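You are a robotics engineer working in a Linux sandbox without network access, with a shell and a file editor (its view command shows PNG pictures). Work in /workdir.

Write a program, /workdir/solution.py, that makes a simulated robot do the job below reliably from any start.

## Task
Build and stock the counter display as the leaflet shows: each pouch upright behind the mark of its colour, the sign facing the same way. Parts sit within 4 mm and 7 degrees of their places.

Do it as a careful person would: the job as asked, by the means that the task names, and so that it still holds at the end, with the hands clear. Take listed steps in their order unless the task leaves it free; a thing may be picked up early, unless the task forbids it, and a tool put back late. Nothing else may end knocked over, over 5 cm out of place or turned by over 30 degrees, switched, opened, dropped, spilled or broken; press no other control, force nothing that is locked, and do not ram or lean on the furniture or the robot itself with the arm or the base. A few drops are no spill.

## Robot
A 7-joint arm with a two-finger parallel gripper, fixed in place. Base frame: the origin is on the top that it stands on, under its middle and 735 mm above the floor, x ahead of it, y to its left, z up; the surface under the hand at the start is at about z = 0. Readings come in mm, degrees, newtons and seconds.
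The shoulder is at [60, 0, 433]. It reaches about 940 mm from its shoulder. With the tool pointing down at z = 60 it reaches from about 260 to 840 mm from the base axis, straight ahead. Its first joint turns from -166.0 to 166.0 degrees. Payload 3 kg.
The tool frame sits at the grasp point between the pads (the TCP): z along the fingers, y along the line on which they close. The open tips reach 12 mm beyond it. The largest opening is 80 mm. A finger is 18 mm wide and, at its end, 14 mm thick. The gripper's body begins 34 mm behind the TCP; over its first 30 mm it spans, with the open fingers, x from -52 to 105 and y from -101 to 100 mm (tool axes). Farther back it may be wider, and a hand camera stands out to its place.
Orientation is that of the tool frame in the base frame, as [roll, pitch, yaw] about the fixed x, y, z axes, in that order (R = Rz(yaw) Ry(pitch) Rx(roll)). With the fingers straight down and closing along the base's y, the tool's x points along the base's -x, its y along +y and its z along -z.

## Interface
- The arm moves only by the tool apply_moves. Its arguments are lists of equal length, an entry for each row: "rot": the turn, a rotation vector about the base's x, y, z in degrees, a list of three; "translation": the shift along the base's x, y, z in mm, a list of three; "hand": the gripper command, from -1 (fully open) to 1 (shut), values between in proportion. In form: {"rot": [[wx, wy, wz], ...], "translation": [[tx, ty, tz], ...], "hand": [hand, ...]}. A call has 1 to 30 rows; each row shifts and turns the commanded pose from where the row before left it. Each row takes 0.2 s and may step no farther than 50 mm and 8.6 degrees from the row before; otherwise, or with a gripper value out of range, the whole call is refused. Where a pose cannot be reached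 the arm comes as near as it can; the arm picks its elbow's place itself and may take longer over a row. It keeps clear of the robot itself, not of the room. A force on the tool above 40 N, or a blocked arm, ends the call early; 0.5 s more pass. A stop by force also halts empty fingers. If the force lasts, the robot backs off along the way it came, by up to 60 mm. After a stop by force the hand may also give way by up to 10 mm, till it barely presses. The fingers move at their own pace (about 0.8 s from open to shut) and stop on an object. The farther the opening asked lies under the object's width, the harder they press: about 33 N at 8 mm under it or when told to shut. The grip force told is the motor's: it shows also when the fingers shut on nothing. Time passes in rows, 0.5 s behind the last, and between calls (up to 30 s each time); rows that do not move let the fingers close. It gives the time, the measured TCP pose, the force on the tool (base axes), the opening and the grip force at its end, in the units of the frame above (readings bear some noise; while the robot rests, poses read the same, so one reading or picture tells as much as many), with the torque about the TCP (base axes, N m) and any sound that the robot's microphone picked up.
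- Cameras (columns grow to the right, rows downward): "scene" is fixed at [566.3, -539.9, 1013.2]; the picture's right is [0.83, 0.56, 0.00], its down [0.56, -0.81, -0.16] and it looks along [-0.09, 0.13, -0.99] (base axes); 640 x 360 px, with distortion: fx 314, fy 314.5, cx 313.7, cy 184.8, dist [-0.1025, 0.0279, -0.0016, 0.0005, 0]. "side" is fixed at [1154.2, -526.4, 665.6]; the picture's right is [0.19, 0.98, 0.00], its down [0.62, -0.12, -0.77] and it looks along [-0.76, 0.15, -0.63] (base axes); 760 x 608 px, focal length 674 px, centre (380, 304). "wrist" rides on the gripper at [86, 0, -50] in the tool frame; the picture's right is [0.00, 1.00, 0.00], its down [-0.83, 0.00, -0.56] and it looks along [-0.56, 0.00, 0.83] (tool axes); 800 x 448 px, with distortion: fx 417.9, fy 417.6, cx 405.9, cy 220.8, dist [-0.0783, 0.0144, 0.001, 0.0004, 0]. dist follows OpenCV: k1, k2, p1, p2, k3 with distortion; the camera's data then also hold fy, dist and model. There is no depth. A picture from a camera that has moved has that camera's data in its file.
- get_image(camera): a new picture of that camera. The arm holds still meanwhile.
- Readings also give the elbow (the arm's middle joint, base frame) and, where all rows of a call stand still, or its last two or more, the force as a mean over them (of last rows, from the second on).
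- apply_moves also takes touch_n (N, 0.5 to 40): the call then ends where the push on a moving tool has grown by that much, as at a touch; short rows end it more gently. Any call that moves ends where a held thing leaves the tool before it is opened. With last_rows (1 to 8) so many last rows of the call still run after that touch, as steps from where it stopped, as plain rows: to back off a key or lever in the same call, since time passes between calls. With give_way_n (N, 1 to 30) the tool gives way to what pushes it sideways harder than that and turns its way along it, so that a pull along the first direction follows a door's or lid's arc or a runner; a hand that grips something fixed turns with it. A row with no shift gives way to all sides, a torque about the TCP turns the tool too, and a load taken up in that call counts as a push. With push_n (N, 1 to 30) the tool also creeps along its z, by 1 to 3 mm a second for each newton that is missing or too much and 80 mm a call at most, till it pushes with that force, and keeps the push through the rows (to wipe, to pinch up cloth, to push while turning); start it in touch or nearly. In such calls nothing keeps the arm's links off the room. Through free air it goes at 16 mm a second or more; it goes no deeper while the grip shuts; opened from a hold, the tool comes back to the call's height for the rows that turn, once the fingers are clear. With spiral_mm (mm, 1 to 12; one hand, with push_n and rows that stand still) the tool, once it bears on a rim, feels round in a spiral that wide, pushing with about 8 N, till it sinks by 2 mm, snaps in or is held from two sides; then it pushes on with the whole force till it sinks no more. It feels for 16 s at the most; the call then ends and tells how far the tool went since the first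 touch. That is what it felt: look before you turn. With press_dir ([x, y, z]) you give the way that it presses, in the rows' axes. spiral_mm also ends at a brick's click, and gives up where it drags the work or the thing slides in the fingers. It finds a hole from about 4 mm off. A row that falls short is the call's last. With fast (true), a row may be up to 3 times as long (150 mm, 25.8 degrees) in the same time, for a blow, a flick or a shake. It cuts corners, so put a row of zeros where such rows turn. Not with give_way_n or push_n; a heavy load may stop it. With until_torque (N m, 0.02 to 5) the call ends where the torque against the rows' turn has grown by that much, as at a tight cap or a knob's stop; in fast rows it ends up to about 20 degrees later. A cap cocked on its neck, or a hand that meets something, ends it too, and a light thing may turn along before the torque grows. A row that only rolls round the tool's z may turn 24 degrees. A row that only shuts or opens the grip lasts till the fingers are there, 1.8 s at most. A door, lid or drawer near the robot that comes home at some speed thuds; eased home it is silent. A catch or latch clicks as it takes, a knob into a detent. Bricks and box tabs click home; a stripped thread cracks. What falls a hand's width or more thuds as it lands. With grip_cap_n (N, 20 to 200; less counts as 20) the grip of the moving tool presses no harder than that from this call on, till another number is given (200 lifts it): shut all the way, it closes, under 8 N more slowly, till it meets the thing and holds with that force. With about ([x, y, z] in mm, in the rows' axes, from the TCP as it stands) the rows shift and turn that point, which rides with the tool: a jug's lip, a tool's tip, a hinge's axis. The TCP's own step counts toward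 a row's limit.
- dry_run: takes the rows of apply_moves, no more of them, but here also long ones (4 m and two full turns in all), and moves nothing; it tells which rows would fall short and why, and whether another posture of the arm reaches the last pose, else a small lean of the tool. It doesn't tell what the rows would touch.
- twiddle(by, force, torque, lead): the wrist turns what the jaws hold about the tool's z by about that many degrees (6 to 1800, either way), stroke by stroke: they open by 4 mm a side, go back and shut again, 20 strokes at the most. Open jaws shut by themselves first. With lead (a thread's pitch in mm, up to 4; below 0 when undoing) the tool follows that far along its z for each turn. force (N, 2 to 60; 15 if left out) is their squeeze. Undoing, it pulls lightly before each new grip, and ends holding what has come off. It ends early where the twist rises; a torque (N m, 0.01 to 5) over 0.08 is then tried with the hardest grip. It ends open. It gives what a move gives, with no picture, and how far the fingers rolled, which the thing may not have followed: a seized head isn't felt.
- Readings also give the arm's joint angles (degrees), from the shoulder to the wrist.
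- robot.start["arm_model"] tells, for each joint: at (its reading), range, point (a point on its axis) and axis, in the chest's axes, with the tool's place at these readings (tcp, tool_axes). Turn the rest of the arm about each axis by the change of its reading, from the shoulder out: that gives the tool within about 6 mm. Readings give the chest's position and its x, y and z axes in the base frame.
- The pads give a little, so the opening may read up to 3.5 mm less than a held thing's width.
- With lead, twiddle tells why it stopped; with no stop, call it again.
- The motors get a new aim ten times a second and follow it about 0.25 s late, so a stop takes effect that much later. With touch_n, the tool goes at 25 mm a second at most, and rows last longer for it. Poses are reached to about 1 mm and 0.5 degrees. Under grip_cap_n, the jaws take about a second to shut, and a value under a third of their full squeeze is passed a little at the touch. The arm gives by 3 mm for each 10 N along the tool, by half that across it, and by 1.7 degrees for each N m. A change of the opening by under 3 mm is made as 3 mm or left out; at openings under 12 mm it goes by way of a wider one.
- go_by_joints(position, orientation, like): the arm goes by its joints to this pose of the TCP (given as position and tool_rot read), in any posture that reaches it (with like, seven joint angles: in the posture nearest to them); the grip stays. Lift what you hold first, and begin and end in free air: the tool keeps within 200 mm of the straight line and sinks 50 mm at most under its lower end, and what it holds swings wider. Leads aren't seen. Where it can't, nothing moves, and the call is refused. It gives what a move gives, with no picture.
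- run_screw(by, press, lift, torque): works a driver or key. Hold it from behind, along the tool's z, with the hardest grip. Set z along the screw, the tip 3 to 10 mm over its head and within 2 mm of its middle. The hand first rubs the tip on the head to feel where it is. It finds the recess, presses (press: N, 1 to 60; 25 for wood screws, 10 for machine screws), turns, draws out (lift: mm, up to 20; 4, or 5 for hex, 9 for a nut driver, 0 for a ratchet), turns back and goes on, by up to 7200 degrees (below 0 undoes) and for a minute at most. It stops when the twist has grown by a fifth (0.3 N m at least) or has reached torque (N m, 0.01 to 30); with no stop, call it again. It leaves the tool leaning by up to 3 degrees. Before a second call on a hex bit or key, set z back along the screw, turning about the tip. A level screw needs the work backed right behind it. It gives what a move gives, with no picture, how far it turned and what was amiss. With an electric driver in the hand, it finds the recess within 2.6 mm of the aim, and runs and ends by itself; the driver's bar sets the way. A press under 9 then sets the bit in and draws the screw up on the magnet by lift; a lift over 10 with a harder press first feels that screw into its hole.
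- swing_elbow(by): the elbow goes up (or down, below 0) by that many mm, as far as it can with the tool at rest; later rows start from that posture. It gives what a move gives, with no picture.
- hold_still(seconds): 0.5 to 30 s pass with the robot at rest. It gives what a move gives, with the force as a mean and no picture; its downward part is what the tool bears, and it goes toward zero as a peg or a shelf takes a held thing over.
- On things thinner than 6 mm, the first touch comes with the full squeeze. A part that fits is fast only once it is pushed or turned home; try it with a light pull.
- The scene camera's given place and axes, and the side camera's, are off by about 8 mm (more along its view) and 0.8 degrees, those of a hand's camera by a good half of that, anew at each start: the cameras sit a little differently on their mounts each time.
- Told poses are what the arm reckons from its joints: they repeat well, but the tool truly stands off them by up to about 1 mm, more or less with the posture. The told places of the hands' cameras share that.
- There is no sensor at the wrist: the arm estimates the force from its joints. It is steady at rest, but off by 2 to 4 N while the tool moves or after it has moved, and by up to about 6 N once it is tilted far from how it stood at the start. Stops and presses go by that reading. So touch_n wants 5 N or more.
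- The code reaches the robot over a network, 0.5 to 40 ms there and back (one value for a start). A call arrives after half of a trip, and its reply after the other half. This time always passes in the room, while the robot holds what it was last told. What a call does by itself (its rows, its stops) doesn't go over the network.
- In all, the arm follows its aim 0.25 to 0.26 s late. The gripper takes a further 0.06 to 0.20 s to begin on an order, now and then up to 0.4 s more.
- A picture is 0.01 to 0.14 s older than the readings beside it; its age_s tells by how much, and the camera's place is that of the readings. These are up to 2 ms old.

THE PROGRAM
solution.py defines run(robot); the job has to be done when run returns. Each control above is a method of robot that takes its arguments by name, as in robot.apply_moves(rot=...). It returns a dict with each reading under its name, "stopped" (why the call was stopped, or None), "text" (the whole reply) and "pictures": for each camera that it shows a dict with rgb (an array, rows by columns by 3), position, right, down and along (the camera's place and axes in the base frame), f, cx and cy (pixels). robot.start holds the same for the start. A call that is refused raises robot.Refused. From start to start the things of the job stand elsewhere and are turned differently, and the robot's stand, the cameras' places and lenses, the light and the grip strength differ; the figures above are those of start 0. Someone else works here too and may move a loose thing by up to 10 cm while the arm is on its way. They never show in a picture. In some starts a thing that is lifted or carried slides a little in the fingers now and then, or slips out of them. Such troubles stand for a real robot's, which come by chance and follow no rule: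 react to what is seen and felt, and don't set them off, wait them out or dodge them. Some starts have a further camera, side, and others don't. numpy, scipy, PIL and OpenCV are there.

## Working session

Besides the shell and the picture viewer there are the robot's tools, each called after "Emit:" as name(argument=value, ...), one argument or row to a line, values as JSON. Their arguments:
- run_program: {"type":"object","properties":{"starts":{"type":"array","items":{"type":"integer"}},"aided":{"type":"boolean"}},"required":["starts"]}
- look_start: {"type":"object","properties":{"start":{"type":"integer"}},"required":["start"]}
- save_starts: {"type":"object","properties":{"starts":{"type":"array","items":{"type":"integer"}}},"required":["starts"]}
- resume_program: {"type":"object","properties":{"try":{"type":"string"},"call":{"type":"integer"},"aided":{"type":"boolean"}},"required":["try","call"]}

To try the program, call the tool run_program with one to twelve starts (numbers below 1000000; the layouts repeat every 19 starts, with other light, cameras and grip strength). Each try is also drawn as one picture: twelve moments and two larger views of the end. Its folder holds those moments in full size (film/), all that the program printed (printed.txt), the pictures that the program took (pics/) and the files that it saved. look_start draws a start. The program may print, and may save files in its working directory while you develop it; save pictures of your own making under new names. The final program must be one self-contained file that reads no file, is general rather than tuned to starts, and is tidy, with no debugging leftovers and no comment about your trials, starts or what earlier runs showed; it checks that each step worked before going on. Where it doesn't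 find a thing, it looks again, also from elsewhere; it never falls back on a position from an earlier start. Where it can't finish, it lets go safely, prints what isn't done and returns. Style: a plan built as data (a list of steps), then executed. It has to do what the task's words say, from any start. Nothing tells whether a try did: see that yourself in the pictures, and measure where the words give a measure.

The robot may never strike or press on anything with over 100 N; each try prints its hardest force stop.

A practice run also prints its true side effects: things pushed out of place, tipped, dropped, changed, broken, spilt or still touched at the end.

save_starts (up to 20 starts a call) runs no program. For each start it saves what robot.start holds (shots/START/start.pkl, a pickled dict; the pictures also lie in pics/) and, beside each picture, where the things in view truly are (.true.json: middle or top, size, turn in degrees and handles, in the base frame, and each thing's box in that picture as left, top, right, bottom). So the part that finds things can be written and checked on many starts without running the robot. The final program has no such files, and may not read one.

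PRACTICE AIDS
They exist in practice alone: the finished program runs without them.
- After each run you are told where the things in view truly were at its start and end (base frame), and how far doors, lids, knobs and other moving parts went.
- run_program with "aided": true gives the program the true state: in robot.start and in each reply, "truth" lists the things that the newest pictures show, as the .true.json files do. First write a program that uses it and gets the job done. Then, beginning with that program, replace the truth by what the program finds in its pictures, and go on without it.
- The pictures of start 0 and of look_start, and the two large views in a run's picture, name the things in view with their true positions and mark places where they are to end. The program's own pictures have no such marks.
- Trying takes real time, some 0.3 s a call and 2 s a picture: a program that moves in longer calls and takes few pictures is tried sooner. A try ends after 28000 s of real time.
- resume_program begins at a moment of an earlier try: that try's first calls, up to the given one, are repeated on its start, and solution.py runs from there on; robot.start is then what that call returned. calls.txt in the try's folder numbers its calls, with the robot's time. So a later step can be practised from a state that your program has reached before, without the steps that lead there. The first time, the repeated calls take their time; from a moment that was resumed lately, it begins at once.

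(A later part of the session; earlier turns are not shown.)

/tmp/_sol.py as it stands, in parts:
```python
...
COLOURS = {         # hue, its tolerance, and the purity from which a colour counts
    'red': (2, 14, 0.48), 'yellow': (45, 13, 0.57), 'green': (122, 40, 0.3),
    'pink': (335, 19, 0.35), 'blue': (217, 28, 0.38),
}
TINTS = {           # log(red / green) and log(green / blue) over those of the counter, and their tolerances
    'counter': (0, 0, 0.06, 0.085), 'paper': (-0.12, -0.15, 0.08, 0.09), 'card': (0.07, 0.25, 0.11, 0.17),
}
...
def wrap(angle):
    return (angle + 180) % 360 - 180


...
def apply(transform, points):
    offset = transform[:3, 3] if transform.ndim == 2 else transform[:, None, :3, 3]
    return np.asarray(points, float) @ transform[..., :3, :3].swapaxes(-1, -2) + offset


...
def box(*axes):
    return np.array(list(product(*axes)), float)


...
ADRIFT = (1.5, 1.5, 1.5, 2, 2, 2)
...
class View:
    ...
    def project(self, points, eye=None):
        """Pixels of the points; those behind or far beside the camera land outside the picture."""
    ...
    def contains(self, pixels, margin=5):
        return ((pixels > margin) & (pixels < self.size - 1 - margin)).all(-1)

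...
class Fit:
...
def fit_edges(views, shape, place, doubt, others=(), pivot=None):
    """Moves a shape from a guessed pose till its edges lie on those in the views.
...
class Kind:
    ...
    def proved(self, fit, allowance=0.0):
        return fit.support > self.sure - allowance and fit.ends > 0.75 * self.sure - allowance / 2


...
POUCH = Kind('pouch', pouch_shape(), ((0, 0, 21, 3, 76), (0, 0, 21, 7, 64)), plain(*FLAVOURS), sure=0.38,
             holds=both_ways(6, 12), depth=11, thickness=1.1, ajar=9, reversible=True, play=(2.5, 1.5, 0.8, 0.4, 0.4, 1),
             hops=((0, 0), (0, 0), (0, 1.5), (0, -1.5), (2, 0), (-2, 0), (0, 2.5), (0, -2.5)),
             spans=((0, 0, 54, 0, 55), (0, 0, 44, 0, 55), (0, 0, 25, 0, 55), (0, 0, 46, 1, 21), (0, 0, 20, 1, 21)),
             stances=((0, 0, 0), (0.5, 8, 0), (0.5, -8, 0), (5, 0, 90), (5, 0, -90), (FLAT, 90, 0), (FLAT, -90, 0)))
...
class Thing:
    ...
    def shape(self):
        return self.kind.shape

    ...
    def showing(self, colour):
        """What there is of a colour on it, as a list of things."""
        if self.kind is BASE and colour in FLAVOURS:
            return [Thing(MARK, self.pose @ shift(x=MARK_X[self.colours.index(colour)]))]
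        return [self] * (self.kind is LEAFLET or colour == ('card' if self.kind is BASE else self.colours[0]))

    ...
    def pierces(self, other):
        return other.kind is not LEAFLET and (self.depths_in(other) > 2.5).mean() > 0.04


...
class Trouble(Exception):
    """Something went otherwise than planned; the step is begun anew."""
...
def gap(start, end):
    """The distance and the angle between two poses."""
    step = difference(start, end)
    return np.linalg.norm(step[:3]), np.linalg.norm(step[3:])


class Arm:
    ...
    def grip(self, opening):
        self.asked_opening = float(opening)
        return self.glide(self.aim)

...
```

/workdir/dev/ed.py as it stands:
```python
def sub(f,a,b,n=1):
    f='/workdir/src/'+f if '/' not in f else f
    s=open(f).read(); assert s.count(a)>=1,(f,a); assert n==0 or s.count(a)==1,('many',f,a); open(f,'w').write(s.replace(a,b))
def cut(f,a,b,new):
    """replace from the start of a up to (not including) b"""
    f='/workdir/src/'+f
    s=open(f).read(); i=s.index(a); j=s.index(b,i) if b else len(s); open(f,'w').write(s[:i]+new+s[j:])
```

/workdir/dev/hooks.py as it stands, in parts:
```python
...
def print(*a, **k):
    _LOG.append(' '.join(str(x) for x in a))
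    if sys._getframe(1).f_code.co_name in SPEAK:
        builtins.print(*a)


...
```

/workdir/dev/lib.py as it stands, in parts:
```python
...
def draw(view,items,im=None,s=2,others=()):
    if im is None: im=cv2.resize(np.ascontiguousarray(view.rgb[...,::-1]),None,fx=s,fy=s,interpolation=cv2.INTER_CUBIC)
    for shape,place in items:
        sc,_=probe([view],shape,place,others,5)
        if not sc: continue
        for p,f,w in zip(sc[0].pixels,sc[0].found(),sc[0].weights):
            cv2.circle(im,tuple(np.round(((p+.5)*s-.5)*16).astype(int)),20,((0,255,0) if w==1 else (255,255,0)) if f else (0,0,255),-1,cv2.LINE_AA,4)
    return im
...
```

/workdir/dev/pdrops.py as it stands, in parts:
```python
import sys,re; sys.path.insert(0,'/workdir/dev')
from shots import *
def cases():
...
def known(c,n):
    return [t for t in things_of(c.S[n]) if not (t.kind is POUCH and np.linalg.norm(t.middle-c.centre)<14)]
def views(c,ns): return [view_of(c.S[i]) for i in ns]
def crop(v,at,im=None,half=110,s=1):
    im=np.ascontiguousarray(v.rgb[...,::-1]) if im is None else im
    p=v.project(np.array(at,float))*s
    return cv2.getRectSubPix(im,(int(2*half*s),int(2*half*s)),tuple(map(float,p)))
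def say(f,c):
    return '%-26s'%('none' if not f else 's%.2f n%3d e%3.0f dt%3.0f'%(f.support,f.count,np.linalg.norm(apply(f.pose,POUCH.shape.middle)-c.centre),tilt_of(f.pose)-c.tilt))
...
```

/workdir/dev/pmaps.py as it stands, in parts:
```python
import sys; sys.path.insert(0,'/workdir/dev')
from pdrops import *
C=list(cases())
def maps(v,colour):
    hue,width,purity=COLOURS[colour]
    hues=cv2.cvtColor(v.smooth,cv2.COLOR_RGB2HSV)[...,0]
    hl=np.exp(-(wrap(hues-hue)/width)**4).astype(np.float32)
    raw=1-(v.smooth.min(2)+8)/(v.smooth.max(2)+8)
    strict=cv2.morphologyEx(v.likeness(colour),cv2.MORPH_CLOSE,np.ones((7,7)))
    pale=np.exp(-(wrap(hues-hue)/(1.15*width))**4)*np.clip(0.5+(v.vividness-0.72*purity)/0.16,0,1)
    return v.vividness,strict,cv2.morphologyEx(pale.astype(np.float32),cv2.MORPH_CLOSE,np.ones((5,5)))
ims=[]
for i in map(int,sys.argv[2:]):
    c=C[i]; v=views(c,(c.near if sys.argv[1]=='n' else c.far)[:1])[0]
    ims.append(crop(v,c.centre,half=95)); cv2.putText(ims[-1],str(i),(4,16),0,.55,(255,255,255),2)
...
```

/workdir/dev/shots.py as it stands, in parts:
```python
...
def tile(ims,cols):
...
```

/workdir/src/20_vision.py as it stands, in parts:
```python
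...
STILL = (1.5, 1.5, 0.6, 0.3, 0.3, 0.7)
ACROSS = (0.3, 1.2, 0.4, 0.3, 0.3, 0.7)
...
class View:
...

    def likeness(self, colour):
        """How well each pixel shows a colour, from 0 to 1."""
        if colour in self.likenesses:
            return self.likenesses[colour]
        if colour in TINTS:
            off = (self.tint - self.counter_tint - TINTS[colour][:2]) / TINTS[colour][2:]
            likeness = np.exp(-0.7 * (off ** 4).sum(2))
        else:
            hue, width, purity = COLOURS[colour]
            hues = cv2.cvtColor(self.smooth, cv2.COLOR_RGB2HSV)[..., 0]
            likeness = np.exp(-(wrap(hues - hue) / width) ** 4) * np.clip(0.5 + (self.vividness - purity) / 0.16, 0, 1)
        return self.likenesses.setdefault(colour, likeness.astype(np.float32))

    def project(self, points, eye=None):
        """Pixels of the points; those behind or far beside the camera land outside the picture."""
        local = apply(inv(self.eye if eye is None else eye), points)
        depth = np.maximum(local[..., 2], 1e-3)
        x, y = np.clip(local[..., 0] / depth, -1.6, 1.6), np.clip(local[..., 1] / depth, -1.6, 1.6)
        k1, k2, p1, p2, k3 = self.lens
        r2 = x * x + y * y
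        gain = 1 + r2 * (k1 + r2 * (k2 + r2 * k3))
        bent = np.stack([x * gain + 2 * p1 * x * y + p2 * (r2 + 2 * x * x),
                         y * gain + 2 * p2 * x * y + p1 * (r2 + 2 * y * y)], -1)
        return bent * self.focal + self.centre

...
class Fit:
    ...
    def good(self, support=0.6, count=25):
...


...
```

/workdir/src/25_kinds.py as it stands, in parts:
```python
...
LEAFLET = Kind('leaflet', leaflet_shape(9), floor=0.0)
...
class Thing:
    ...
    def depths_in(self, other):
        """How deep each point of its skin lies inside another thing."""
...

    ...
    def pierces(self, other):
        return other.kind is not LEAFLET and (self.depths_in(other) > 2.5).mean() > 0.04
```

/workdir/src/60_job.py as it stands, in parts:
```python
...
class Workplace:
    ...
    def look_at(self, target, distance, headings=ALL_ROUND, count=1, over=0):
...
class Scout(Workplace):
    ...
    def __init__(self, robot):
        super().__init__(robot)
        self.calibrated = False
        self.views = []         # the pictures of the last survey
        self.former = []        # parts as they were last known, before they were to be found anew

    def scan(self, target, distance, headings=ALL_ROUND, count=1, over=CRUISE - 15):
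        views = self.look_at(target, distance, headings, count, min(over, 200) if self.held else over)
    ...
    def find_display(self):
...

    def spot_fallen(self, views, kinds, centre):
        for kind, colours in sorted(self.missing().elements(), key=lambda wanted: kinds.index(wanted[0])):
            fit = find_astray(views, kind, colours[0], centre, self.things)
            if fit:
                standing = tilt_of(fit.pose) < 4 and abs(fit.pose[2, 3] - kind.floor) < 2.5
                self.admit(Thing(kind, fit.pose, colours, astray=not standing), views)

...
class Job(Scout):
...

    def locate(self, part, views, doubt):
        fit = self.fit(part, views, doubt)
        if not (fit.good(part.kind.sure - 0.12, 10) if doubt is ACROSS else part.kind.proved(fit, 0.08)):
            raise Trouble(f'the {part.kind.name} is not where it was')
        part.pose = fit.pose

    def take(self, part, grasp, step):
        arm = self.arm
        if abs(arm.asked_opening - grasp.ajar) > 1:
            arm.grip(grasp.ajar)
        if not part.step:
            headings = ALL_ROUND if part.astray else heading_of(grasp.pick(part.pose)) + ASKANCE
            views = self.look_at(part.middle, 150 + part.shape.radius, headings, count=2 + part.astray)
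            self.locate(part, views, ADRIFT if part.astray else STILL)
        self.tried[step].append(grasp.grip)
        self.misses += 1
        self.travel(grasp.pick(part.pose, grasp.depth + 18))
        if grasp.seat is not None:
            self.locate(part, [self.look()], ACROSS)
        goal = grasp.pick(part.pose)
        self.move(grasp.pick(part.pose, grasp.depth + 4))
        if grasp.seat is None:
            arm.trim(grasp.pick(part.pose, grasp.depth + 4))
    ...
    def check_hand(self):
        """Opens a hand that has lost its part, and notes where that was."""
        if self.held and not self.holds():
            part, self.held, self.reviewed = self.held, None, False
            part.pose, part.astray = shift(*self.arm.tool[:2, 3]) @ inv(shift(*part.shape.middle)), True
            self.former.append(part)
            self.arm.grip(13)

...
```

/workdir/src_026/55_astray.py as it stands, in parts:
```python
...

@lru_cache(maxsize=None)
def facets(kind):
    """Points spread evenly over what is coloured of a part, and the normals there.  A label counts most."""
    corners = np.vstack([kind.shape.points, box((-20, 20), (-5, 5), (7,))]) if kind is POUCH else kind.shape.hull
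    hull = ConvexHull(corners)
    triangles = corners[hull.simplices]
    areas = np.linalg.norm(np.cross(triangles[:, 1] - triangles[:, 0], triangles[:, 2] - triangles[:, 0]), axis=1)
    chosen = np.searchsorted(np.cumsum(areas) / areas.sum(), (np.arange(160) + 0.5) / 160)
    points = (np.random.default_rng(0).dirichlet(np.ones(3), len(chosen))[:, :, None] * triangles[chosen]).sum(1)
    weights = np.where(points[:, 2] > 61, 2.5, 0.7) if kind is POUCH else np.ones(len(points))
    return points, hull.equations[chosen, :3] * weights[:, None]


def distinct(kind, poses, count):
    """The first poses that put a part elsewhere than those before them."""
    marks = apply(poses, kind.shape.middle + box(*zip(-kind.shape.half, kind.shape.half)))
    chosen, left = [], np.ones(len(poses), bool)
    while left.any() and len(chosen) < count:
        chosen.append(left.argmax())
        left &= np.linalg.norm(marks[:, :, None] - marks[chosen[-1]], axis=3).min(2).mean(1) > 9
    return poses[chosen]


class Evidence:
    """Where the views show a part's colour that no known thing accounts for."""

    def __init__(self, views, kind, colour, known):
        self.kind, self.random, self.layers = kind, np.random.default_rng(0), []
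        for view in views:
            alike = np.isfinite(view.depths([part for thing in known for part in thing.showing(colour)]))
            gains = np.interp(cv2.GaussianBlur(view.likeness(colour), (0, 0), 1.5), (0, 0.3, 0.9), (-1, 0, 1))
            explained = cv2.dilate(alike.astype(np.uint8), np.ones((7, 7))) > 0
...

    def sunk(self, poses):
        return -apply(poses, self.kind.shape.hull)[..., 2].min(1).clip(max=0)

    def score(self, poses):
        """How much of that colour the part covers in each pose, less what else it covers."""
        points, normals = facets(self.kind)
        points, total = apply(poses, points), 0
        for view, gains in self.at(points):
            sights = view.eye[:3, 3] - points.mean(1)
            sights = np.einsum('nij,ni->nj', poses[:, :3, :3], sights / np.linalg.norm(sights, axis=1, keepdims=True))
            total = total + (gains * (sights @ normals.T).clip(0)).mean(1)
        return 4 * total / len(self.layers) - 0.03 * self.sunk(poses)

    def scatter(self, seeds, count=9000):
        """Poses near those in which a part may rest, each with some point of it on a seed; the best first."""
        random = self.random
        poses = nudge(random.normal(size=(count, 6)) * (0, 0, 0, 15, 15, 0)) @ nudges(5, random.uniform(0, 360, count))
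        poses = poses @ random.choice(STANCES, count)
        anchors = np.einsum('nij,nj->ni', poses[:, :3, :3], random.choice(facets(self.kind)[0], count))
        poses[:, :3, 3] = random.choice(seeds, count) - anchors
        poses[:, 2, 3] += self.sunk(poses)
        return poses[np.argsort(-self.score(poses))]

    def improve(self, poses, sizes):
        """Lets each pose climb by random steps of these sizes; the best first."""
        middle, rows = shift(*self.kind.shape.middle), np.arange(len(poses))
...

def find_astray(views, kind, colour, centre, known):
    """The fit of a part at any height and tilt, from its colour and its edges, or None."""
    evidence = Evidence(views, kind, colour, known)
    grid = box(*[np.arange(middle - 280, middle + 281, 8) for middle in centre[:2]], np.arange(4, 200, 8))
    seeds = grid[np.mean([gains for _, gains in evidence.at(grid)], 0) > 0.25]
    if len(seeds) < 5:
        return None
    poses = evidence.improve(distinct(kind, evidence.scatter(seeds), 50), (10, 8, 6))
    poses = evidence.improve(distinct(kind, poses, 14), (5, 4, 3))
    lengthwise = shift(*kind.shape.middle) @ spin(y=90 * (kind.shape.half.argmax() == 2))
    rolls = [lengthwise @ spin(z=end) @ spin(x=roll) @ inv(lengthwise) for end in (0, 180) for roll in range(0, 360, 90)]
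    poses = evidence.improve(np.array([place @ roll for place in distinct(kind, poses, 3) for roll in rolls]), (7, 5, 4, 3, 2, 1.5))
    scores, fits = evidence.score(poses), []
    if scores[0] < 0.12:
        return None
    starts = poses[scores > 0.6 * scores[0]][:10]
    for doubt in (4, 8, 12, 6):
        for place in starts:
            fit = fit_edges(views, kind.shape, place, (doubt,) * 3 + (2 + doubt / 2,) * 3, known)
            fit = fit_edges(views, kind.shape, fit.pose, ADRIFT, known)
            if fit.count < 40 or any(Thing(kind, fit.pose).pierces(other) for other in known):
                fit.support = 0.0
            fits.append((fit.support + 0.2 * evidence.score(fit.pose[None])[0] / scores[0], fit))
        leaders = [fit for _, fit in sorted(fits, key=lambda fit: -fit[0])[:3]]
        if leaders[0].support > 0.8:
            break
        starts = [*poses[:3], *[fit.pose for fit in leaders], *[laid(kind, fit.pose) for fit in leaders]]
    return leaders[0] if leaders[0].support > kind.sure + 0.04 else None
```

View /tmp/v.png

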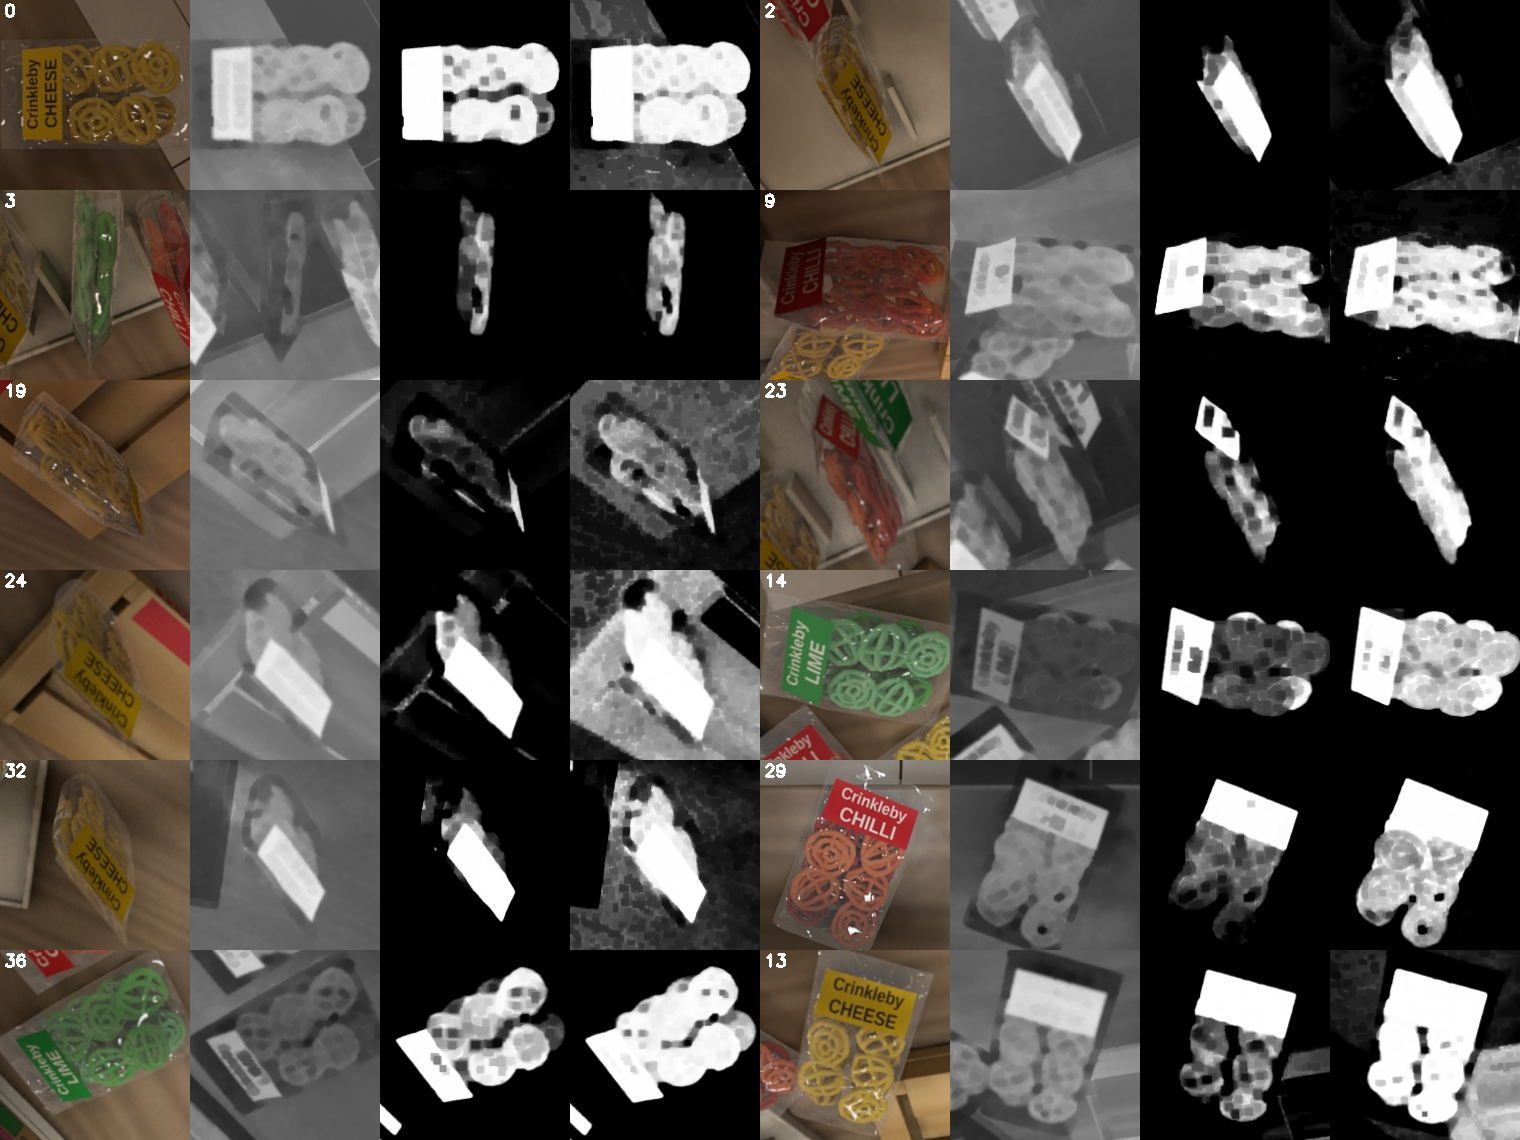

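```bash
cd /workdir; cp -r src src_035; cat dev/astray.py; cat dev/ed.py; python3 - <<'E'
import sys; sys.path.insert(0,'/workdir/dev')
from ed import *
sub('60_job.py','''            self.arm.grip(13)''','''            self.arm.grip(self.grasp.ajar)''')
cut('55_astray.py','@lru_cache(maxsize=None)\ndef facets','def distinct','''@lru_cache(maxsize=None)
def facets(kind):
    """Points all over what is coloured of a part, the normals there, and the likeness from which each counts.

    A pouch's label weighs most; its contents are pale.
    """
    corners = np.vstack([kind.shape.points, box((-21, 21), (-6, 6), (5,))]) if kind is POUCH else kind.shape.hull
    hull = ConvexHull(corners)
    triangles = corners[hull.simplices]
    areas = np.linalg.norm(np.cross(triangles[:, 1] - triangles[:, 0], triangles[:, 2] - triangles[:, 0]), axis=1)
    chosen = np.searchsorted(np.cumsum(areas) / areas.sum(), (np.arange(160) + 0.5) / 160)
    points = (np.random.default_rng(0).dirichlet(np.ones(3), len(chosen))[:, :, None] * triangles[chosen]).sum(1)
    normals = hull.equations[chosen, :3]
    if kind is not POUCH:
        return points, normals, 0.35
    label = (points[:, 2] > 61) & (np.abs(normals[:, 1]) > 0.7)
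    return points, normals * np.where(label, 2.5, 0.7)[:, None], np.where(label, 0.5, 0.14)


''')
cut('55_astray.py','class Evidence','    def sunk','''def patches(view, colour, width):
    """The likeness to a colour, with lettering filled in and without what is more than so many pixels across."""
    likeness = cv2.morphologyEx(view.likeness(colour), cv2.MORPH_CLOSE, np.ones((5, 5)))
    coarse = cv2.morphologyEx(cv2.resize(likeness, None, fx=0.25, fy=0.25), cv2.MORPH_CLOSE, np.ones((3, 3)))
    disc = cv2.getStructuringElement(cv2.MORPH_ELLIPSE, (round(width / 4),) * 2)
    broad = cv2.dilate(cv2.morphologyEx(coarse, cv2.MORPH_OPEN, disc, borderValue=0), np.ones((5, 5)))
    return cv2.GaussianBlur(likeness * (cv2.resize(broad, view.size) < 0.4), (0, 0), 1.5)


class Evidence:
    """Where the views show a part's colour that no known thing accounts for."""

    def __init__(self, views, kind, colour, centre, known):
        self.kind, self.random, self.layers = kind, np.random.default_rng(0), []
        for view in views:
            alike = np.isfinite(view.depths([part for thing in known for part in thing.showing(colour)]))
            caps = np.where(cv2.dilate(alike.astype(np.uint8), np.ones((7, 7))), 0.2, 1.0)
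            width = 3 * np.median(kind.shape.half) * view.focal[0] / (math.dist(view.eye[:3, 3], centre) - 40)
            self.layers.append((view, patches(view, colour, width), caps, view.depths(known)))

    def at(self, points, level):
        """For each view, from 1 where a point is twice as like that colour as level to -1 where it is not at all."""
        for view, likeness, caps, depths in self.layers:
            pixels = view.project(points)
            cells = tuple(np.moveaxis(np.clip(np.rint(pixels), 0, view.size - 1).astype(int), -1, 0)[::-1])
            shown = view.contains(pixels) & ((points - view.eye[:3, 3]) @ view.eye[:3, 2] < depths[cells] + 5)
            yield view, np.where(shown, np.minimum(likeness[cells] / level - 1, caps[cells]), -0.1)

''')
sub('55_astray.py','''        points, normals = facets(self.kind)
        points, total = apply(poses, points), 0
        for view, gains in self.at(points):''','''        points, normals, levels = facets(self.kind)
        points, total = apply(poses, points), 0
        for view, gains in self.at(points, levels):''')
cut('55_astray.py','def find_astray',"    lengthwise =",'''    def search(self, centre, radius):
        """The likeliest poses near a place, the best first."""
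        grid = box(*[np.arange(middle - radius, middle + radius + 1, 8) for middle in centre[:2]], np.arange(4, 200, 8))
        seeds = grid[np.mean([gains for _, gains in self.at(grid, 0.35)], 0) > 0.25]
        if len(seeds) < 5:
            return np.zeros((0, 4, 4))
        poses = self.improve(distinct(self.kind, self.scatter(seeds), 50), (10, 8, 6))
        poses = self.improve(distinct(self.kind, poses, 14), (5, 4, 3))
        return poses[self.score(poses) > 0.1]


def find_astray(views, kind, colour, centre, radius, known):
    """The fit of a part at any height and tilt, from its colour and its edges, or None."""
    evidence = Evidence(views, kind, colour, centre, known)
    poses = evidence.search(centre, radius)
    if not len(poses):
        return None
''')
sub('55_astray.py','''    if scores[0] < 0.12:
        return None
''','')
sub('55_astray.py','''        return poses[np.argsort(-self.score(poses))]


    def search''','''        return poses[np.argsort(-self.score(poses))]

    def search''')
E
cat > dev/peval1.py <<'E'
import sys; sys.path.insert(0,'/workdir/dev')
from pdrops import *
only=[int(x) for x in sys.argv[2:]]
for i,c in enumerate(cases()):
    if i%2!=int(sys.argv[1]) or only and i not in only: continue
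    t=time.time(); K=known(c,c.far[0])
    ev=Evidence(views(c,c.far),POUCH,c.colour,c.at,K); P=ev.search(c.at,280)
    e=[(round(float(np.linalg.norm(apply(p,POUCH.shape.middle)-c.centre))),round(float(s),2)) for p,s in zip(P[:2],ev.score(P[:2]))] if len(P) else []
    g=find_astray(views(c,c.near),POUCH,c.colour,c.centre+(9,-9,5),50,known(c,c.near[0])) if len(c.near) else None
    pickle.dump(g and g.pose,open(f'/tmp/pe_{i}.pkl','wb'))
    print('%2d %-6s t%3d'%(i,c.colour,c.tilt),'%-28s'%e,say(g,c),'%.0fs'%(time.time()-t),flush=True)
E
export OMP_NUM_THREADS=1 OPENBLAS_NUM_THREADS=1; (python3 dev/peval1.py 0 > /tmp/e0 2>&1 & sleep 1; python3 dev/peval1.py 1 > /tmp/e1 2>&1; wait); sort -n /tmp/e0 /tmp/e1
```

```text
import sys; sys.path.insert(0,'/workdir/dev')
from drops import *
def case(d):
    run,S,k,c,at,a,b=d
    V=[view_of(s) for s in S[a:b] if s['cam']=='wrist']; T=things_of(S[a])
    L=[t for s in S for t in s['truth'] if 'leaflet' in t['name']][0]
    T.append(Thing(LEAFLET,shift(*L['centre'][:2])@spin(z=L['yaw'])@shift(y=-96.5)))
    tr={tuple(t['centre']):t for s in S[a:b] for t in s['truth'] if KINDS.get(t['name']) is k and (k is not POUCH or COL[t['name']][0]==c)}
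    tr=[t for t in tr.values() if not any(x.kind is k and np.linalg.norm(x.middle-t['centre'])<12 for x in T)]
    return V,T,tr
if __name__=='__main__':
  D=list(drops())
  for i in map(int,sys.argv[1:]) if sys.argv[1:] else range(len(D)):
    run,S,k,c,at,a,b=D[i]; V,T,tr=case(D[i]); t=time.time()
    f=find_astray(V,k,c,at,T)
    print(i,k.name,'%.0fs'%(time.time()-t),[t['tilt'] for t in tr],f and 's%.2f n%d e%.0f t%.0f'%(f.support,f.count,min([np.linalg.norm(apply(f.pose,k.shape.middle)-t['centre']) for t in tr],default=-1),tilt_of(f.pose)),flush=True)
    pickle.dump([f and f.pose],open(f'/tmp/astray_{i}.pkl','wb'))
def sub(f,a,b,n=1):
    f='/workdir/src/'+f if '/' not in f else f
    s=open(f).read(); assert s.count(a)>=1,(f,a); assert n==0 or s.count(a)==1,('many',f,a); open(f,'w').write(s.replace(a,b))
def cut(f,a,b,new):
    """replace from the start of a up to (not including) b"""
    f='/workdir/src/'+f
    s=open(f).read(); i=s.index(a); j=s.index(b,i) if b else len(s); open(f,'w').write(s[:i]+new+s[j:])
 0 yellow t 90 [(2, 1.49), (2, 1.49)]       s0.79 n140 e  2 dt -4      20s
 1 red    t  0 [(1, 0.81), (4, 0.8)]        s0.65 n172 e  2 dt  2      20s
 2 yellow t  0 [(2, 0.89), (1, 0.87)]       none                       20s
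 3 green  t 90 [(5, 0.11), (4, 0.11)]       none                       9s
 4 red    t 90 [(3, 1.5), (5, 1.48)]        s0.73 n137 e  2 dt -2      19s
 5 yellow t 80 [(2, 0.72), (7, 0.67)]       s0.83 n137 e  1 dt -1      11s
 6 green  t  0 [(2, 0.41), (4, 0.4)]        s0.51 n169 e  1 dt  1      20s
 7 red    t110 [(1, 1.06), (6, 1.04)]       s0.78 n 83 e  1 dt  0      17s
 8 green  t  0 [(3, 0.35), (3, 0.35)]       s0.66 n158 e  1 dt  0      20s
 9 red    t 90 [(3, 0.62), (3, 0.59)]       s0.80 n 81 e  2 dt -0      15s
10 yellow t  0 [(2, 0.6), (2, 0.59)]        s0.63 n172 e  2 dt  2      22s
11 green  t  0 [(4, 0.59), (3, 0.59)]       s0.65 n183 e  1 dt  2      21s
12 red    t 90 [(1, 1.38), (2, 1.36)]       s0.80 n130 e  1 dt -1      19s
13 yellow t110 [(5, 0.66), (3, 0.65)]       s0.77 n104 e  1 dt -1      21s
14 green  t 90 [(1, 0.54), (3, 0.54)]       s0.90 n137 e  2 dt -1      11s
15 red    t 90 [(1, 1.22), (2, 1.2)]        s0.77 n135 e  1 dt -2      19s
16 yellow t 90 [(2, 0.95), (3, 0.95)]       s0.82 n128 e  2 dt -3      11s
17 green  t  0 [(2, 0.66), (2, 0.65)]       s0.69 n158 e  1 dt  2      20s
18 red    t154 [(222, 0.52), (220, 0.5)]    s0.67 n 44 e  3 dt  1      20s
19 yellow t 90 [(8, 0.32), (7, 0.31)]       s0.64 n127 e  2 dt -1      20s
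20 green  t  0 [(2, 0.67), (1, 0.66)]       s0.59 n187 e  1 dt  2      20s
21 yellow t  0 [(2, 0.7), (2, 0.69)]        none                       20s
22 green  t  0 [(203, 1.3), (204, 1.27)]    none                       21s
23 red    t 90 [(6, 0.2), (6, 0.2)]         none                       9s
24 yellow t  0 [(2, 0.98), (1, 0.98)]       s0.67 n162 e  1 dt  0      21s
25 green  t 90 [(4, 0.98), (4, 0.95)]       none                       21s
26 red    t 90 [(158, 1.16), (159, 1.14)]   none                       19s
27 yellow t 90 [(5, 0.69), (5, 0.67)]       s0.81 n137 e  4 dt -4      16s
28 green  t 49 [(2, 1.0), (6, 1.0)]         s0.82 n141 e  3 dt  0      12s
29 red    t 90 [(3, 1.06), (5, 1.05)]       s0.88 n130 e  3 dt -1      11s
30 green  t 90 [(5, 1.41), (5, 1.4)]        s0.96 n137 e  3 dt  0      12s
31 red    t 98 [(4, 1.01), (8, 0.94)]       s0.73 n132 e  2 dt -1      19s
32 yellow t  0 [(1, 0.87), (1, 0.85)]       s0.71 n153 e  2 dt  1      20s
33 green  t 90 [(2, 0.97), (5, 0.96)]       s0.94 n123 e  2 dt  0      12s
34 red    t 85 [(1, 1.45), (3, 1.44)]       s0.66 n137 e  1 dt -0      19s
35 yellow t 90 [(3, 0.92), (3, 0.91)]       none                       20s
36 green  t 90 [(12, 1.01), (9, 0.97)]      s0.95 n132 e  2 dt  1      14s
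37 red    t 93 [(2, 1.12), (2, 1.12)]       s0.91 n135 e  2 dt -0      11s
38 yellow t 90 []                           none                       1s
39 red    t 90 [(1, 0.11)]                  none                       4s
40 yellow t  0 [(1, 0.89), (4, 0.85)]       s0.63 n152 e  1 dt  1      20s
```

```bash
cd /workdir; cat > dev/pdiag.py <<'E'
import sys; sys.path.insert(0,'/workdir/dev')
from pdrops import *
C=list(cases()); ims=[]
for i in map(int,sys.argv[1:]):
    c=C[i]; ns=c.near if len(c.near) else c.far; V=views(c,ns); K=known(c,ns[0])
    ev=Evidence(V,POUCH,c.colour,c.centre,K); P=ev.search(c.centre,50)
    print(i,'known near',[(t.kind.name,t.colours and t.colours[0],(t.middle-c.centre).round()) for t in K if np.linalg.norm(t.middle-c.centre)<75])
    f=None
    for p in P[:2]:
        f=fit_edges(V,POUCH.shape,p,(4,4,4,4,4,4),K); f=fit_edges(V,POUCH.shape,f.pose,ADRIFT,K)
        print('  ',ev.score(p[None]).round(2),say(Fit(p),c),say(f,c),[o.kind.name for o in K if Thing(POUCH,f.pose).pierces(o)])
    for v in (V*2)[:4]:
        im=np.ascontiguousarray(v.rgb[...,::-1])
        if f: im=draw(v,[(POUCH.shape,f.pose)],im,1,K)
        ims.append(crop(v,c.centre,im,half=100)); cv2.putText(ims[-1],str(i),(4,16),0,.55,(255,255,255),2)
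cv2.imwrite('/tmp/v.png',tile(ims,8))
E
python3 dev/pdiag.py 2 21 3 23 25 35 38 39
```

```text
2 known near [('pouch', 'red', array([44., -3.,  0.]))]
   [0.8] s0.00 n  0 e  3 dt  7      s0.53 n154 e  2 dt  2      ['pouch']
   [0.8] s0.00 n  0 e  3 dt  6      s0.52 n148 e  2 dt  2      ['pouch']
21 known near [('pouch', 'green', array([-40.,   1.,  -0.]))]
   [0.69] s0.00 n  0 e  2 dt  4      s0.74 n164 e  1 dt  1      ['pouch']
   [0.64] s0.00 n  0 e  4 dt  8      s0.71 n147 e  1 dt  1      ['pouch']
3 known near [('pouch', 'red', array([ -9., -41.,  18.])), ('pouch', 'yellow', array([37., 37., 18.]))]
23 known near [('pouch', 'yellow', array([-14.,  52.,  18.])), ('pouch', 'green', array([ 64., -30.,  18.])), ('pouch', 'green', array([ 47., -29.,  18.]))]
25 known near [('pouch', 'green', array([ 63., -11.,  11.])), ('pouch', 'red', array([16., 18., -7.]))]
   [0.79] s0.00 n  0 e  2 dt  2      s0.77 n121 e  1 dt  0      ['pouch', 'pouch']
   [0.79] s0.00 n  0 e  2 dt  7      s0.75 n121 e  1 dt -1      ['pouch', 'pouch']
35 known near [('pouch', 'yellow', array([13., 49., 35.]))]
   [0.73] s0.00 n  0 e  2 dt  3      s0.63 n134 e  2 dt  1      ['pouch']
   [0.72] s0.00 n  0 e  4 dt  7      s0.62 n133 e  2 dt  1      ['pouch']
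38 known near []
39 known near []
   [0.1] s0.00 n  0 e  1 dt  7      s0.67 n 84 e  2 dt  0      []
```

View /tmp/v.png

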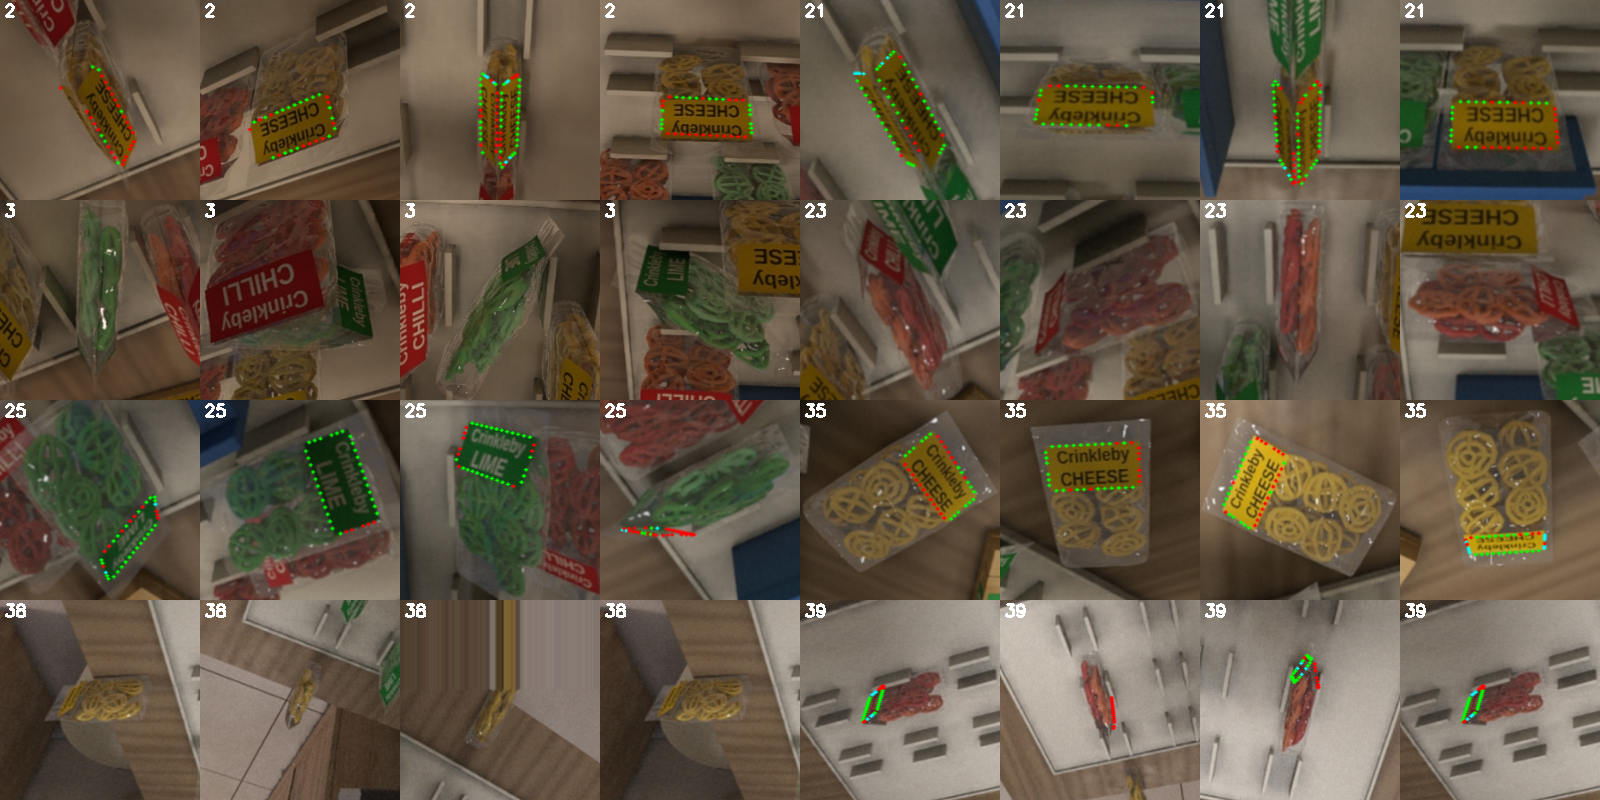

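```bash
cd /workdir; python3 - <<'E'
import sys; sys.path.insert(0,'/workdir/dev')
from ed import *
sub('55_astray.py',"self.at(grid, 0.35)","self.at(grid, np.min(facets(self.kind)[2]))")
sub('55_astray.py',"poses[self.score(poses) > 0.1]","poses[self.score(poses) > 0.02]")
sub('25_kinds.py',"""        return other.kind is not LEAFLET and (self.depths_in(other) > 2.5).mean() > 0.04""",
"""        limit = 0.3 if self.kind is other.kind is POUCH else 0.04
        return other.kind is not LEAFLET and (self.depths_in(other) > 2.5).mean() > limit""")
E
export OMP_NUM_THREADS=1 OPENBLAS_NUM_THREADS=1; L="2 21 3 23 25 35 38 39 19 9 22 26"; (python3 dev/peval1.py 0 $L > /tmp/e0 2>&1 & sleep 1; python3 dev/peval1.py 1 $L > /tmp/e1 2>&1; wait); sort -n /tmp/e0 /tmp/e1; python3 dev/pmaps.py f 38 39 3 23
```

```text
 2 yellow t  0 [(3, 0.87), (2, 0.87)]       s0.64 n155 e  2 dt  1      21s
 3 green  t 90 [(5, 0.12), (4, 0.11)]       s0.73 n 99 e  3 dt  0      20s
 9 red    t 90 [(4, 0.6), (3, 0.59)]        s0.81 n 82 e  2 dt -0      15s
19 yellow t 90 [(6, 0.32), (4, 0.31)]       s0.65 n128 e  1 dt -0      21s
21 yellow t  0 [(2, 0.7), (2, 0.69)]        s0.74 n152 e  1 dt  1      20s
22 green  t  0 [(202, 1.29), (203, 1.28)]   s0.75 n122 e  1 dt  2      21s
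23 red    t 90 [(7, 0.18), (4, 0.18)]       s0.81 n 88 e  1 dt -0      11s
25 green  t 90 [(3, 0.99), (5, 0.97)]       s0.78 n122 e  1 dt  0      20s
26 red    t 90 [(158, 1.17), (158, 1.16)]   s0.85 n 53 e  1 dt -2      12s
35 yellow t 90 [(5, 0.9), (3, 0.87)]        s0.65 n137 e  1 dt -0      20s
38 yellow t 90 [(11, 0.06), (15, 0.06)]     none                       4s
39 red    t 90 [(6, 0.09), (8, 0.08)]       none                       5s
```

View /tmp/v.png

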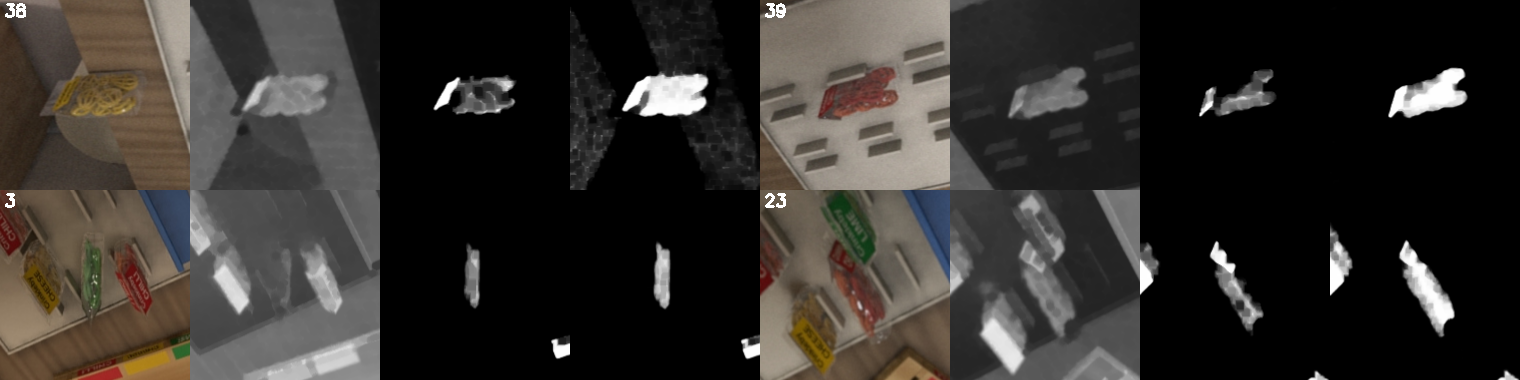

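```bash
cd /workdir; python3 - <<'E'
import sys; sys.path.insert(0,'/workdir/dev')
from ed import *
cut('20_vision.py','    def likeness(self, colour)','    def project','''    def likeness(self, colour, strength=1.0):
        """How well each pixel shows a colour, from 0 to 1.  With less strength, paler shades count as well."""
        if (colour, strength) in self.likenesses:
            return self.likenesses[colour, strength]
        if colour in TINTS:
            off = (self.tint - self.counter_tint - TINTS[colour][:2]) / TINTS[colour][2:]
            likeness = np.exp(-0.7 * (off ** 4).sum(2))
        else:
            hue, width, purity = COLOURS[colour]
            hues = cv2.cvtColor(self.smooth, cv2.COLOR_RGB2HSV)[..., 0]
            pure = np.clip(0.5 + (self.vividness - strength * purity) / 0.16, 0, 1)
            likeness = np.exp(-(wrap(hues - hue) / width) ** 4) * pure
        return self.likenesses.setdefault((colour, strength), likeness.astype(np.float32))

''')
sub('55_astray.py','''    likeness = cv2.morphologyEx(view.likeness(colour), cv2.MORPH_CLOSE, np.ones((5, 5)))
''','''    likeness = np.maximum(view.likeness(colour), 0.25 * view.likeness(colour, 0.75))
    likeness = cv2.morphologyEx(likeness, cv2.MORPH_CLOSE, np.ones((5, 5)))
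''')
sub('55_astray.py','''self.kind, self.random, self.layers = kind, np.random.default_rng(0), []''','''self.kind, self.centre, self.known = kind, centre, known
        self.random, self.layers = np.random.default_rng(0), []''')
cut('55_astray.py','    def search','def find_astray','''    def possible(self, place):
        return not any(Thing(self.kind, place).pierces(other) for other in self.known)

    def search(self, radius, barred=()):
        """The likeliest poses near the centre but off some places, the best first."""
        grid = box(*[np.arange(x - radius, x + radius + 1, 8) for x in self.centre[:2]], np.arange(4, 200, 8))
        seeds = grid[np.mean([gains for _, gains in self.at(grid, np.min(facets(self.kind)[2]))], 0) > 0.25]
        for place in barred:
            seeds = seeds[np.linalg.norm(seeds - place, axis=1) > 70]
        if len(seeds) < 5:
            return np.zeros((0, 4, 4))
        poses = self.improve(distinct(self.kind, self.scatter(seeds), 50), (10, 8, 6))
        poses = self.improve(distinct(self.kind, poses, 14), (5, 4, 3))
        return poses[self.score(poses) > 0.02]


''')
sub('55_astray.py','evidence.search(centre, radius)','evidence.search(radius)')
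sub('55_astray.py','''            if fit.count < 40 or any(Thing(kind, fit.pose).pierces(other) for other in known):''','''            if fit.count < 40 or not evidence.possible(fit.pose):''')
sub('55_astray.py','''    scores, fits = evidence.score(poses), []
''','''    scores, fits = evidence.score(poses), []
    if scores[0] < 0.1:
        return None
''')
sub('60_job.py','''            fit = find_astray(views, kind, colours[0], centre, self.things)
''','''            fit = (self.close_in(views, colours[0], centre) if kind is POUCH
                   else find_astray(views, kind, colours[0], centre, 280, self.things))
''')
sub('60_job.py','''    def spot_fallen(self''','''    def close_in(self, views, colour, centre):
        """The fit of a fallen pouch, or None.  It is told by its label, in a closer look where its colour shows."""
        evidence = Evidence(views, POUCH, colour, centre, self.things)
        for _ in range(3):
            places = list(filter(evidence.possible, evidence.search(280, self.refuted[colour])))
            if not places:
                return None
            middle = apply(places[0], POUCH.shape.middle)
            close = self.look_at(middle, 230, count=4, over=100)
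            fit = close and find_astray(close, POUCH, colour, middle, 50, self.things)
            if fit:
                return fit
            self.refuted[colour].append(middle)
        return None

    def spot_fallen(self''')
sub('60_job.py','''before they were to be found anew
''','''before they were to be found anew
        self.refuted = {}       # for each flavour, the places where the last survey found no pouch behind its colour
''')
sub('60_job.py','''        self.views = []
        self.find_display()''','''        self.views, self.refuted = [], defaultdict(list)
        self.find_display()''')
cut('60_job.py','    def locate(self','    def take(','''    def locate(self, part, views, doubt):
        fit = self.fit(part, views, doubt)
        if doubt is ADRIFT:
            far = self.fit(replace(part, pose=self.fit(part, views, 4 * np.array(doubt)).pose), views, doubt)
            fit = far if far.support > fit.support + 0.05 else fit
        if not (fit.good(part.kind.sure - 0.12, 10) if doubt is ACROSS else part.kind.proved(fit, 0.08)):
            raise Trouble(f'the {part.kind.name} is not where it was')
        part.pose = fit.pose

''')
sub('60_job.py','''            views = self.look_at(part.middle, 150 + part.shape.radius, headings, count=2 + part.astray)
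            self.locate(part, views, ADRIFT if part.astray else STILL)
''','''            views, planned = self.look_at(part.middle, 150 + part.shape.radius, headings, 2 + part.astray), part.pose
            self.locate(part, views, ADRIFT if part.astray else STILL)
            if np.linalg.norm(gap(planned, part.pose)) > 8:
                return
''')
sub('/workdir/dev/peval1.py','ev.search(c.at,280)','ev.search(280)')
sub('/workdir/dev/pdiag.py','ev.search(c.centre,50)','ev.search(50)')
sub('/workdir/dev/astray.py','find_astray(V,k,c,at,T)','find_astray(V,k,c,at,280,T)')
E
export OMP_NUM_THREADS=1 OPENBLAS_NUM_THREADS=1; (python3 dev/peval1.py 0 > /tmp/e0 2>&1 & sleep 1; python3 dev/peval1.py 1 > /tmp/e1 2>&1; wait); sort -n /tmp/e0 /tmp/e1 | cut -c1-75; cat dev/drops.py | head -20
```

```text
 0 yellow t 90 [(1, 1.5), (1, 1.5)]         s0.78 n140 e  2 dt -4      22s
 1 red    t  0 [(2, 0.81), (1, 0.8)]        s0.65 n172 e  2 dt  2      21s
 2 yellow t  0 [(4, 0.9), (4, 0.89)]        s0.62 n158 e  2 dt  1      23s
 3 green  t 90 [(5, 0.12), (4, 0.11)]       s0.73 n 99 e  3 dt  0      20s
 4 red    t 90 [(3, 1.52), (4, 1.52)]       s0.72 n137 e  2 dt -2      19s
 5 yellow t 80 [(3, 0.84), (2, 0.81)]       s0.84 n137 e  1 dt -1      13s
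 6 green  t  0 [(2, 0.43), (2, 0.41)]       s0.51 n169 e  1 dt  1      22s
 7 red    t110 [(5, 1.07), (2, 1.05)]       s0.78 n 83 e  1 dt  0      19s
 8 green  t  0 [(2, 0.36), (2, 0.36)]       s0.65 n158 e  1 dt  0      22s
 9 red    t 90 [(2, 0.65), (4, 0.63)]       s0.80 n 84 e  2 dt -0      22s
10 yellow t  0 [(1, 0.63), (5, 0.62)]       s0.64 n159 e  1 dt  2      22s
11 green  t  0 [(1, 0.6), (3, 0.6)]         s0.65 n183 e  1 dt  2      22s
12 red    t 90 [(1, 1.38), (1, 1.38)]       s0.80 n130 e  1 dt -1      20s
13 yellow t110 [(2, 0.75), (3, 0.75)]       s0.76 n104 e  1 dt -1      21s
14 green  t 90 [(4, 0.55), (1, 0.54)]       s0.91 n137 e  2 dt -1      12s
15 red    t 90 [(1, 1.3), (1, 1.28)]        s0.77 n135 e  1 dt -2      19s
16 yellow t 90 [(2, 1.06), (5, 1.05)]       s0.83 n128 e  2 dt -3      12s
17 green  t  0 [(0, 0.66), (2, 0.65)]       s0.70 n159 e  1 dt  2      20s
18 red    t154 [(221, 0.55), (222, 0.55)]   s0.61 n 44 e  3 dt  1      20s
19 yellow t 90 [(8, 0.34), (3, 0.34)]       s0.62 n129 e  1 dt -0      21s
20 green  t  0 [(2, 0.67), (2, 0.66)]       s0.58 n187 e  1 dt  2      21s
21 yellow t  0 [(2, 0.74), (2, 0.74)]       s0.74 n156 e  1 dt  1      22s
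22 green  t  0 [(202, 1.29), (203, 1.28)]   s0.76 n120 e  1 dt  1      23s
23 red    t 90 [(5, 0.22), (6, 0.22)]       s0.81 n 88 e  1 dt -0      13s
24 yellow t  0 [(3, 1.02), (2, 1.01)]       s0.68 n162 e  1 dt  0      23s
25 green  t 90 [(3, 0.96), (6, 0.93)]       s0.77 n122 e  1 dt -0      22s
26 red    t 90 [(159, 1.18), (159, 1.16)]   s0.87 n 53 e  1 dt -0      12s
27 yellow t 90 [(4, 1.04), (5, 1.04)]       s0.80 n137 e  4 dt -4      13s
28 green  t 49 [(8, 0.97), (6, 0.97)]       s0.84 n141 e  3 dt  0      13s
29 red    t 90 [(4, 1.09), (3, 1.08)]       s0.88 n130 e  3 dt -1      12s
30 green  t 90 [(5, 1.41), (7, 1.4)]        s0.95 n137 e  3 dt  0      12s
31 red    t 98 [(4, 1.07), (3, 1.06)]       s0.73 n132 e  2 dt -1      19s
32 yellow t  0 [(3, 0.92), (2, 0.9)]        s0.71 n153 e  2 dt  1      21s
33 green  t 90 [(3, 0.99), (4, 0.98)]       s0.94 n123 e  2 dt  0      13s
34 red    t 85 [(1, 1.46), (2, 1.45)]       s0.67 n137 e  1 dt -0      20s
35 yellow t 90 [(146, 1.09), (146, 1.09)]   s0.68 n137 e  2 dt -4      20s
36 green  t 90 [(12, 0.97), (12, 0.95)]     s0.93 n132 e  2 dt  0      13s
37 red    t 93 [(2, 1.19), (1, 1.19)]       s0.92 n135 e  2 dt -0      12s
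38 yellow t 90 [(7, 0.21), (9, 0.2)]        none                       4s
39 red    t 90 [(2, 0.18), (3, 0.18)]       none                       4s
40 yellow t  0 [(1, 0.91), (3, 0.87)]       s0.64 n152 e  1 dt  0      19s
import sys,re; sys.path.insert(0,'/workdir/dev')
from shots import *
def drops(runs=('17/0','17/4','17/5','17/9','17/13','17/17')):
    for run in runs:
        r,st=run.split('/'); S=shots(run)
        for l in open(f'/workdir/runs/{int(r):03d}_start{st}/log.txt'):
            if l.startswith('DROP'):
                m=re.match(r'DROP (.*) (\w+) \[(.*)\] (\d+) (\d+)',l)
                yield run,S,BYNAME[m[1]],m[2],np.array(m[3].split(),float),int(m[4]),int(m[5])
def crop(v,at,im=None,half=150,s=1):
    im=np.ascontiguousarray(v.rgb[...,::-1]) if im is None else im
    c=v.project(np.array(at,float))*s
    return cv2.getRectSubPix(im,(int(2*half*s),int(2*half*s*.8)),tuple(map(float,c)))
if __name__=='__main__':
    ims=[]
    for i,(run,S,k,c,at,a,b) in enumerate(drops()):
        v=view_of(S[a+1]); im=crop(v,at,half=160); cv2.putText(im,f'{i} {k.name} {c}',(4,16),0,.55,(255,255,255),2); ims.append(im)
    cv2.imwrite('/tmp/v.png',tile(ims,6))
```

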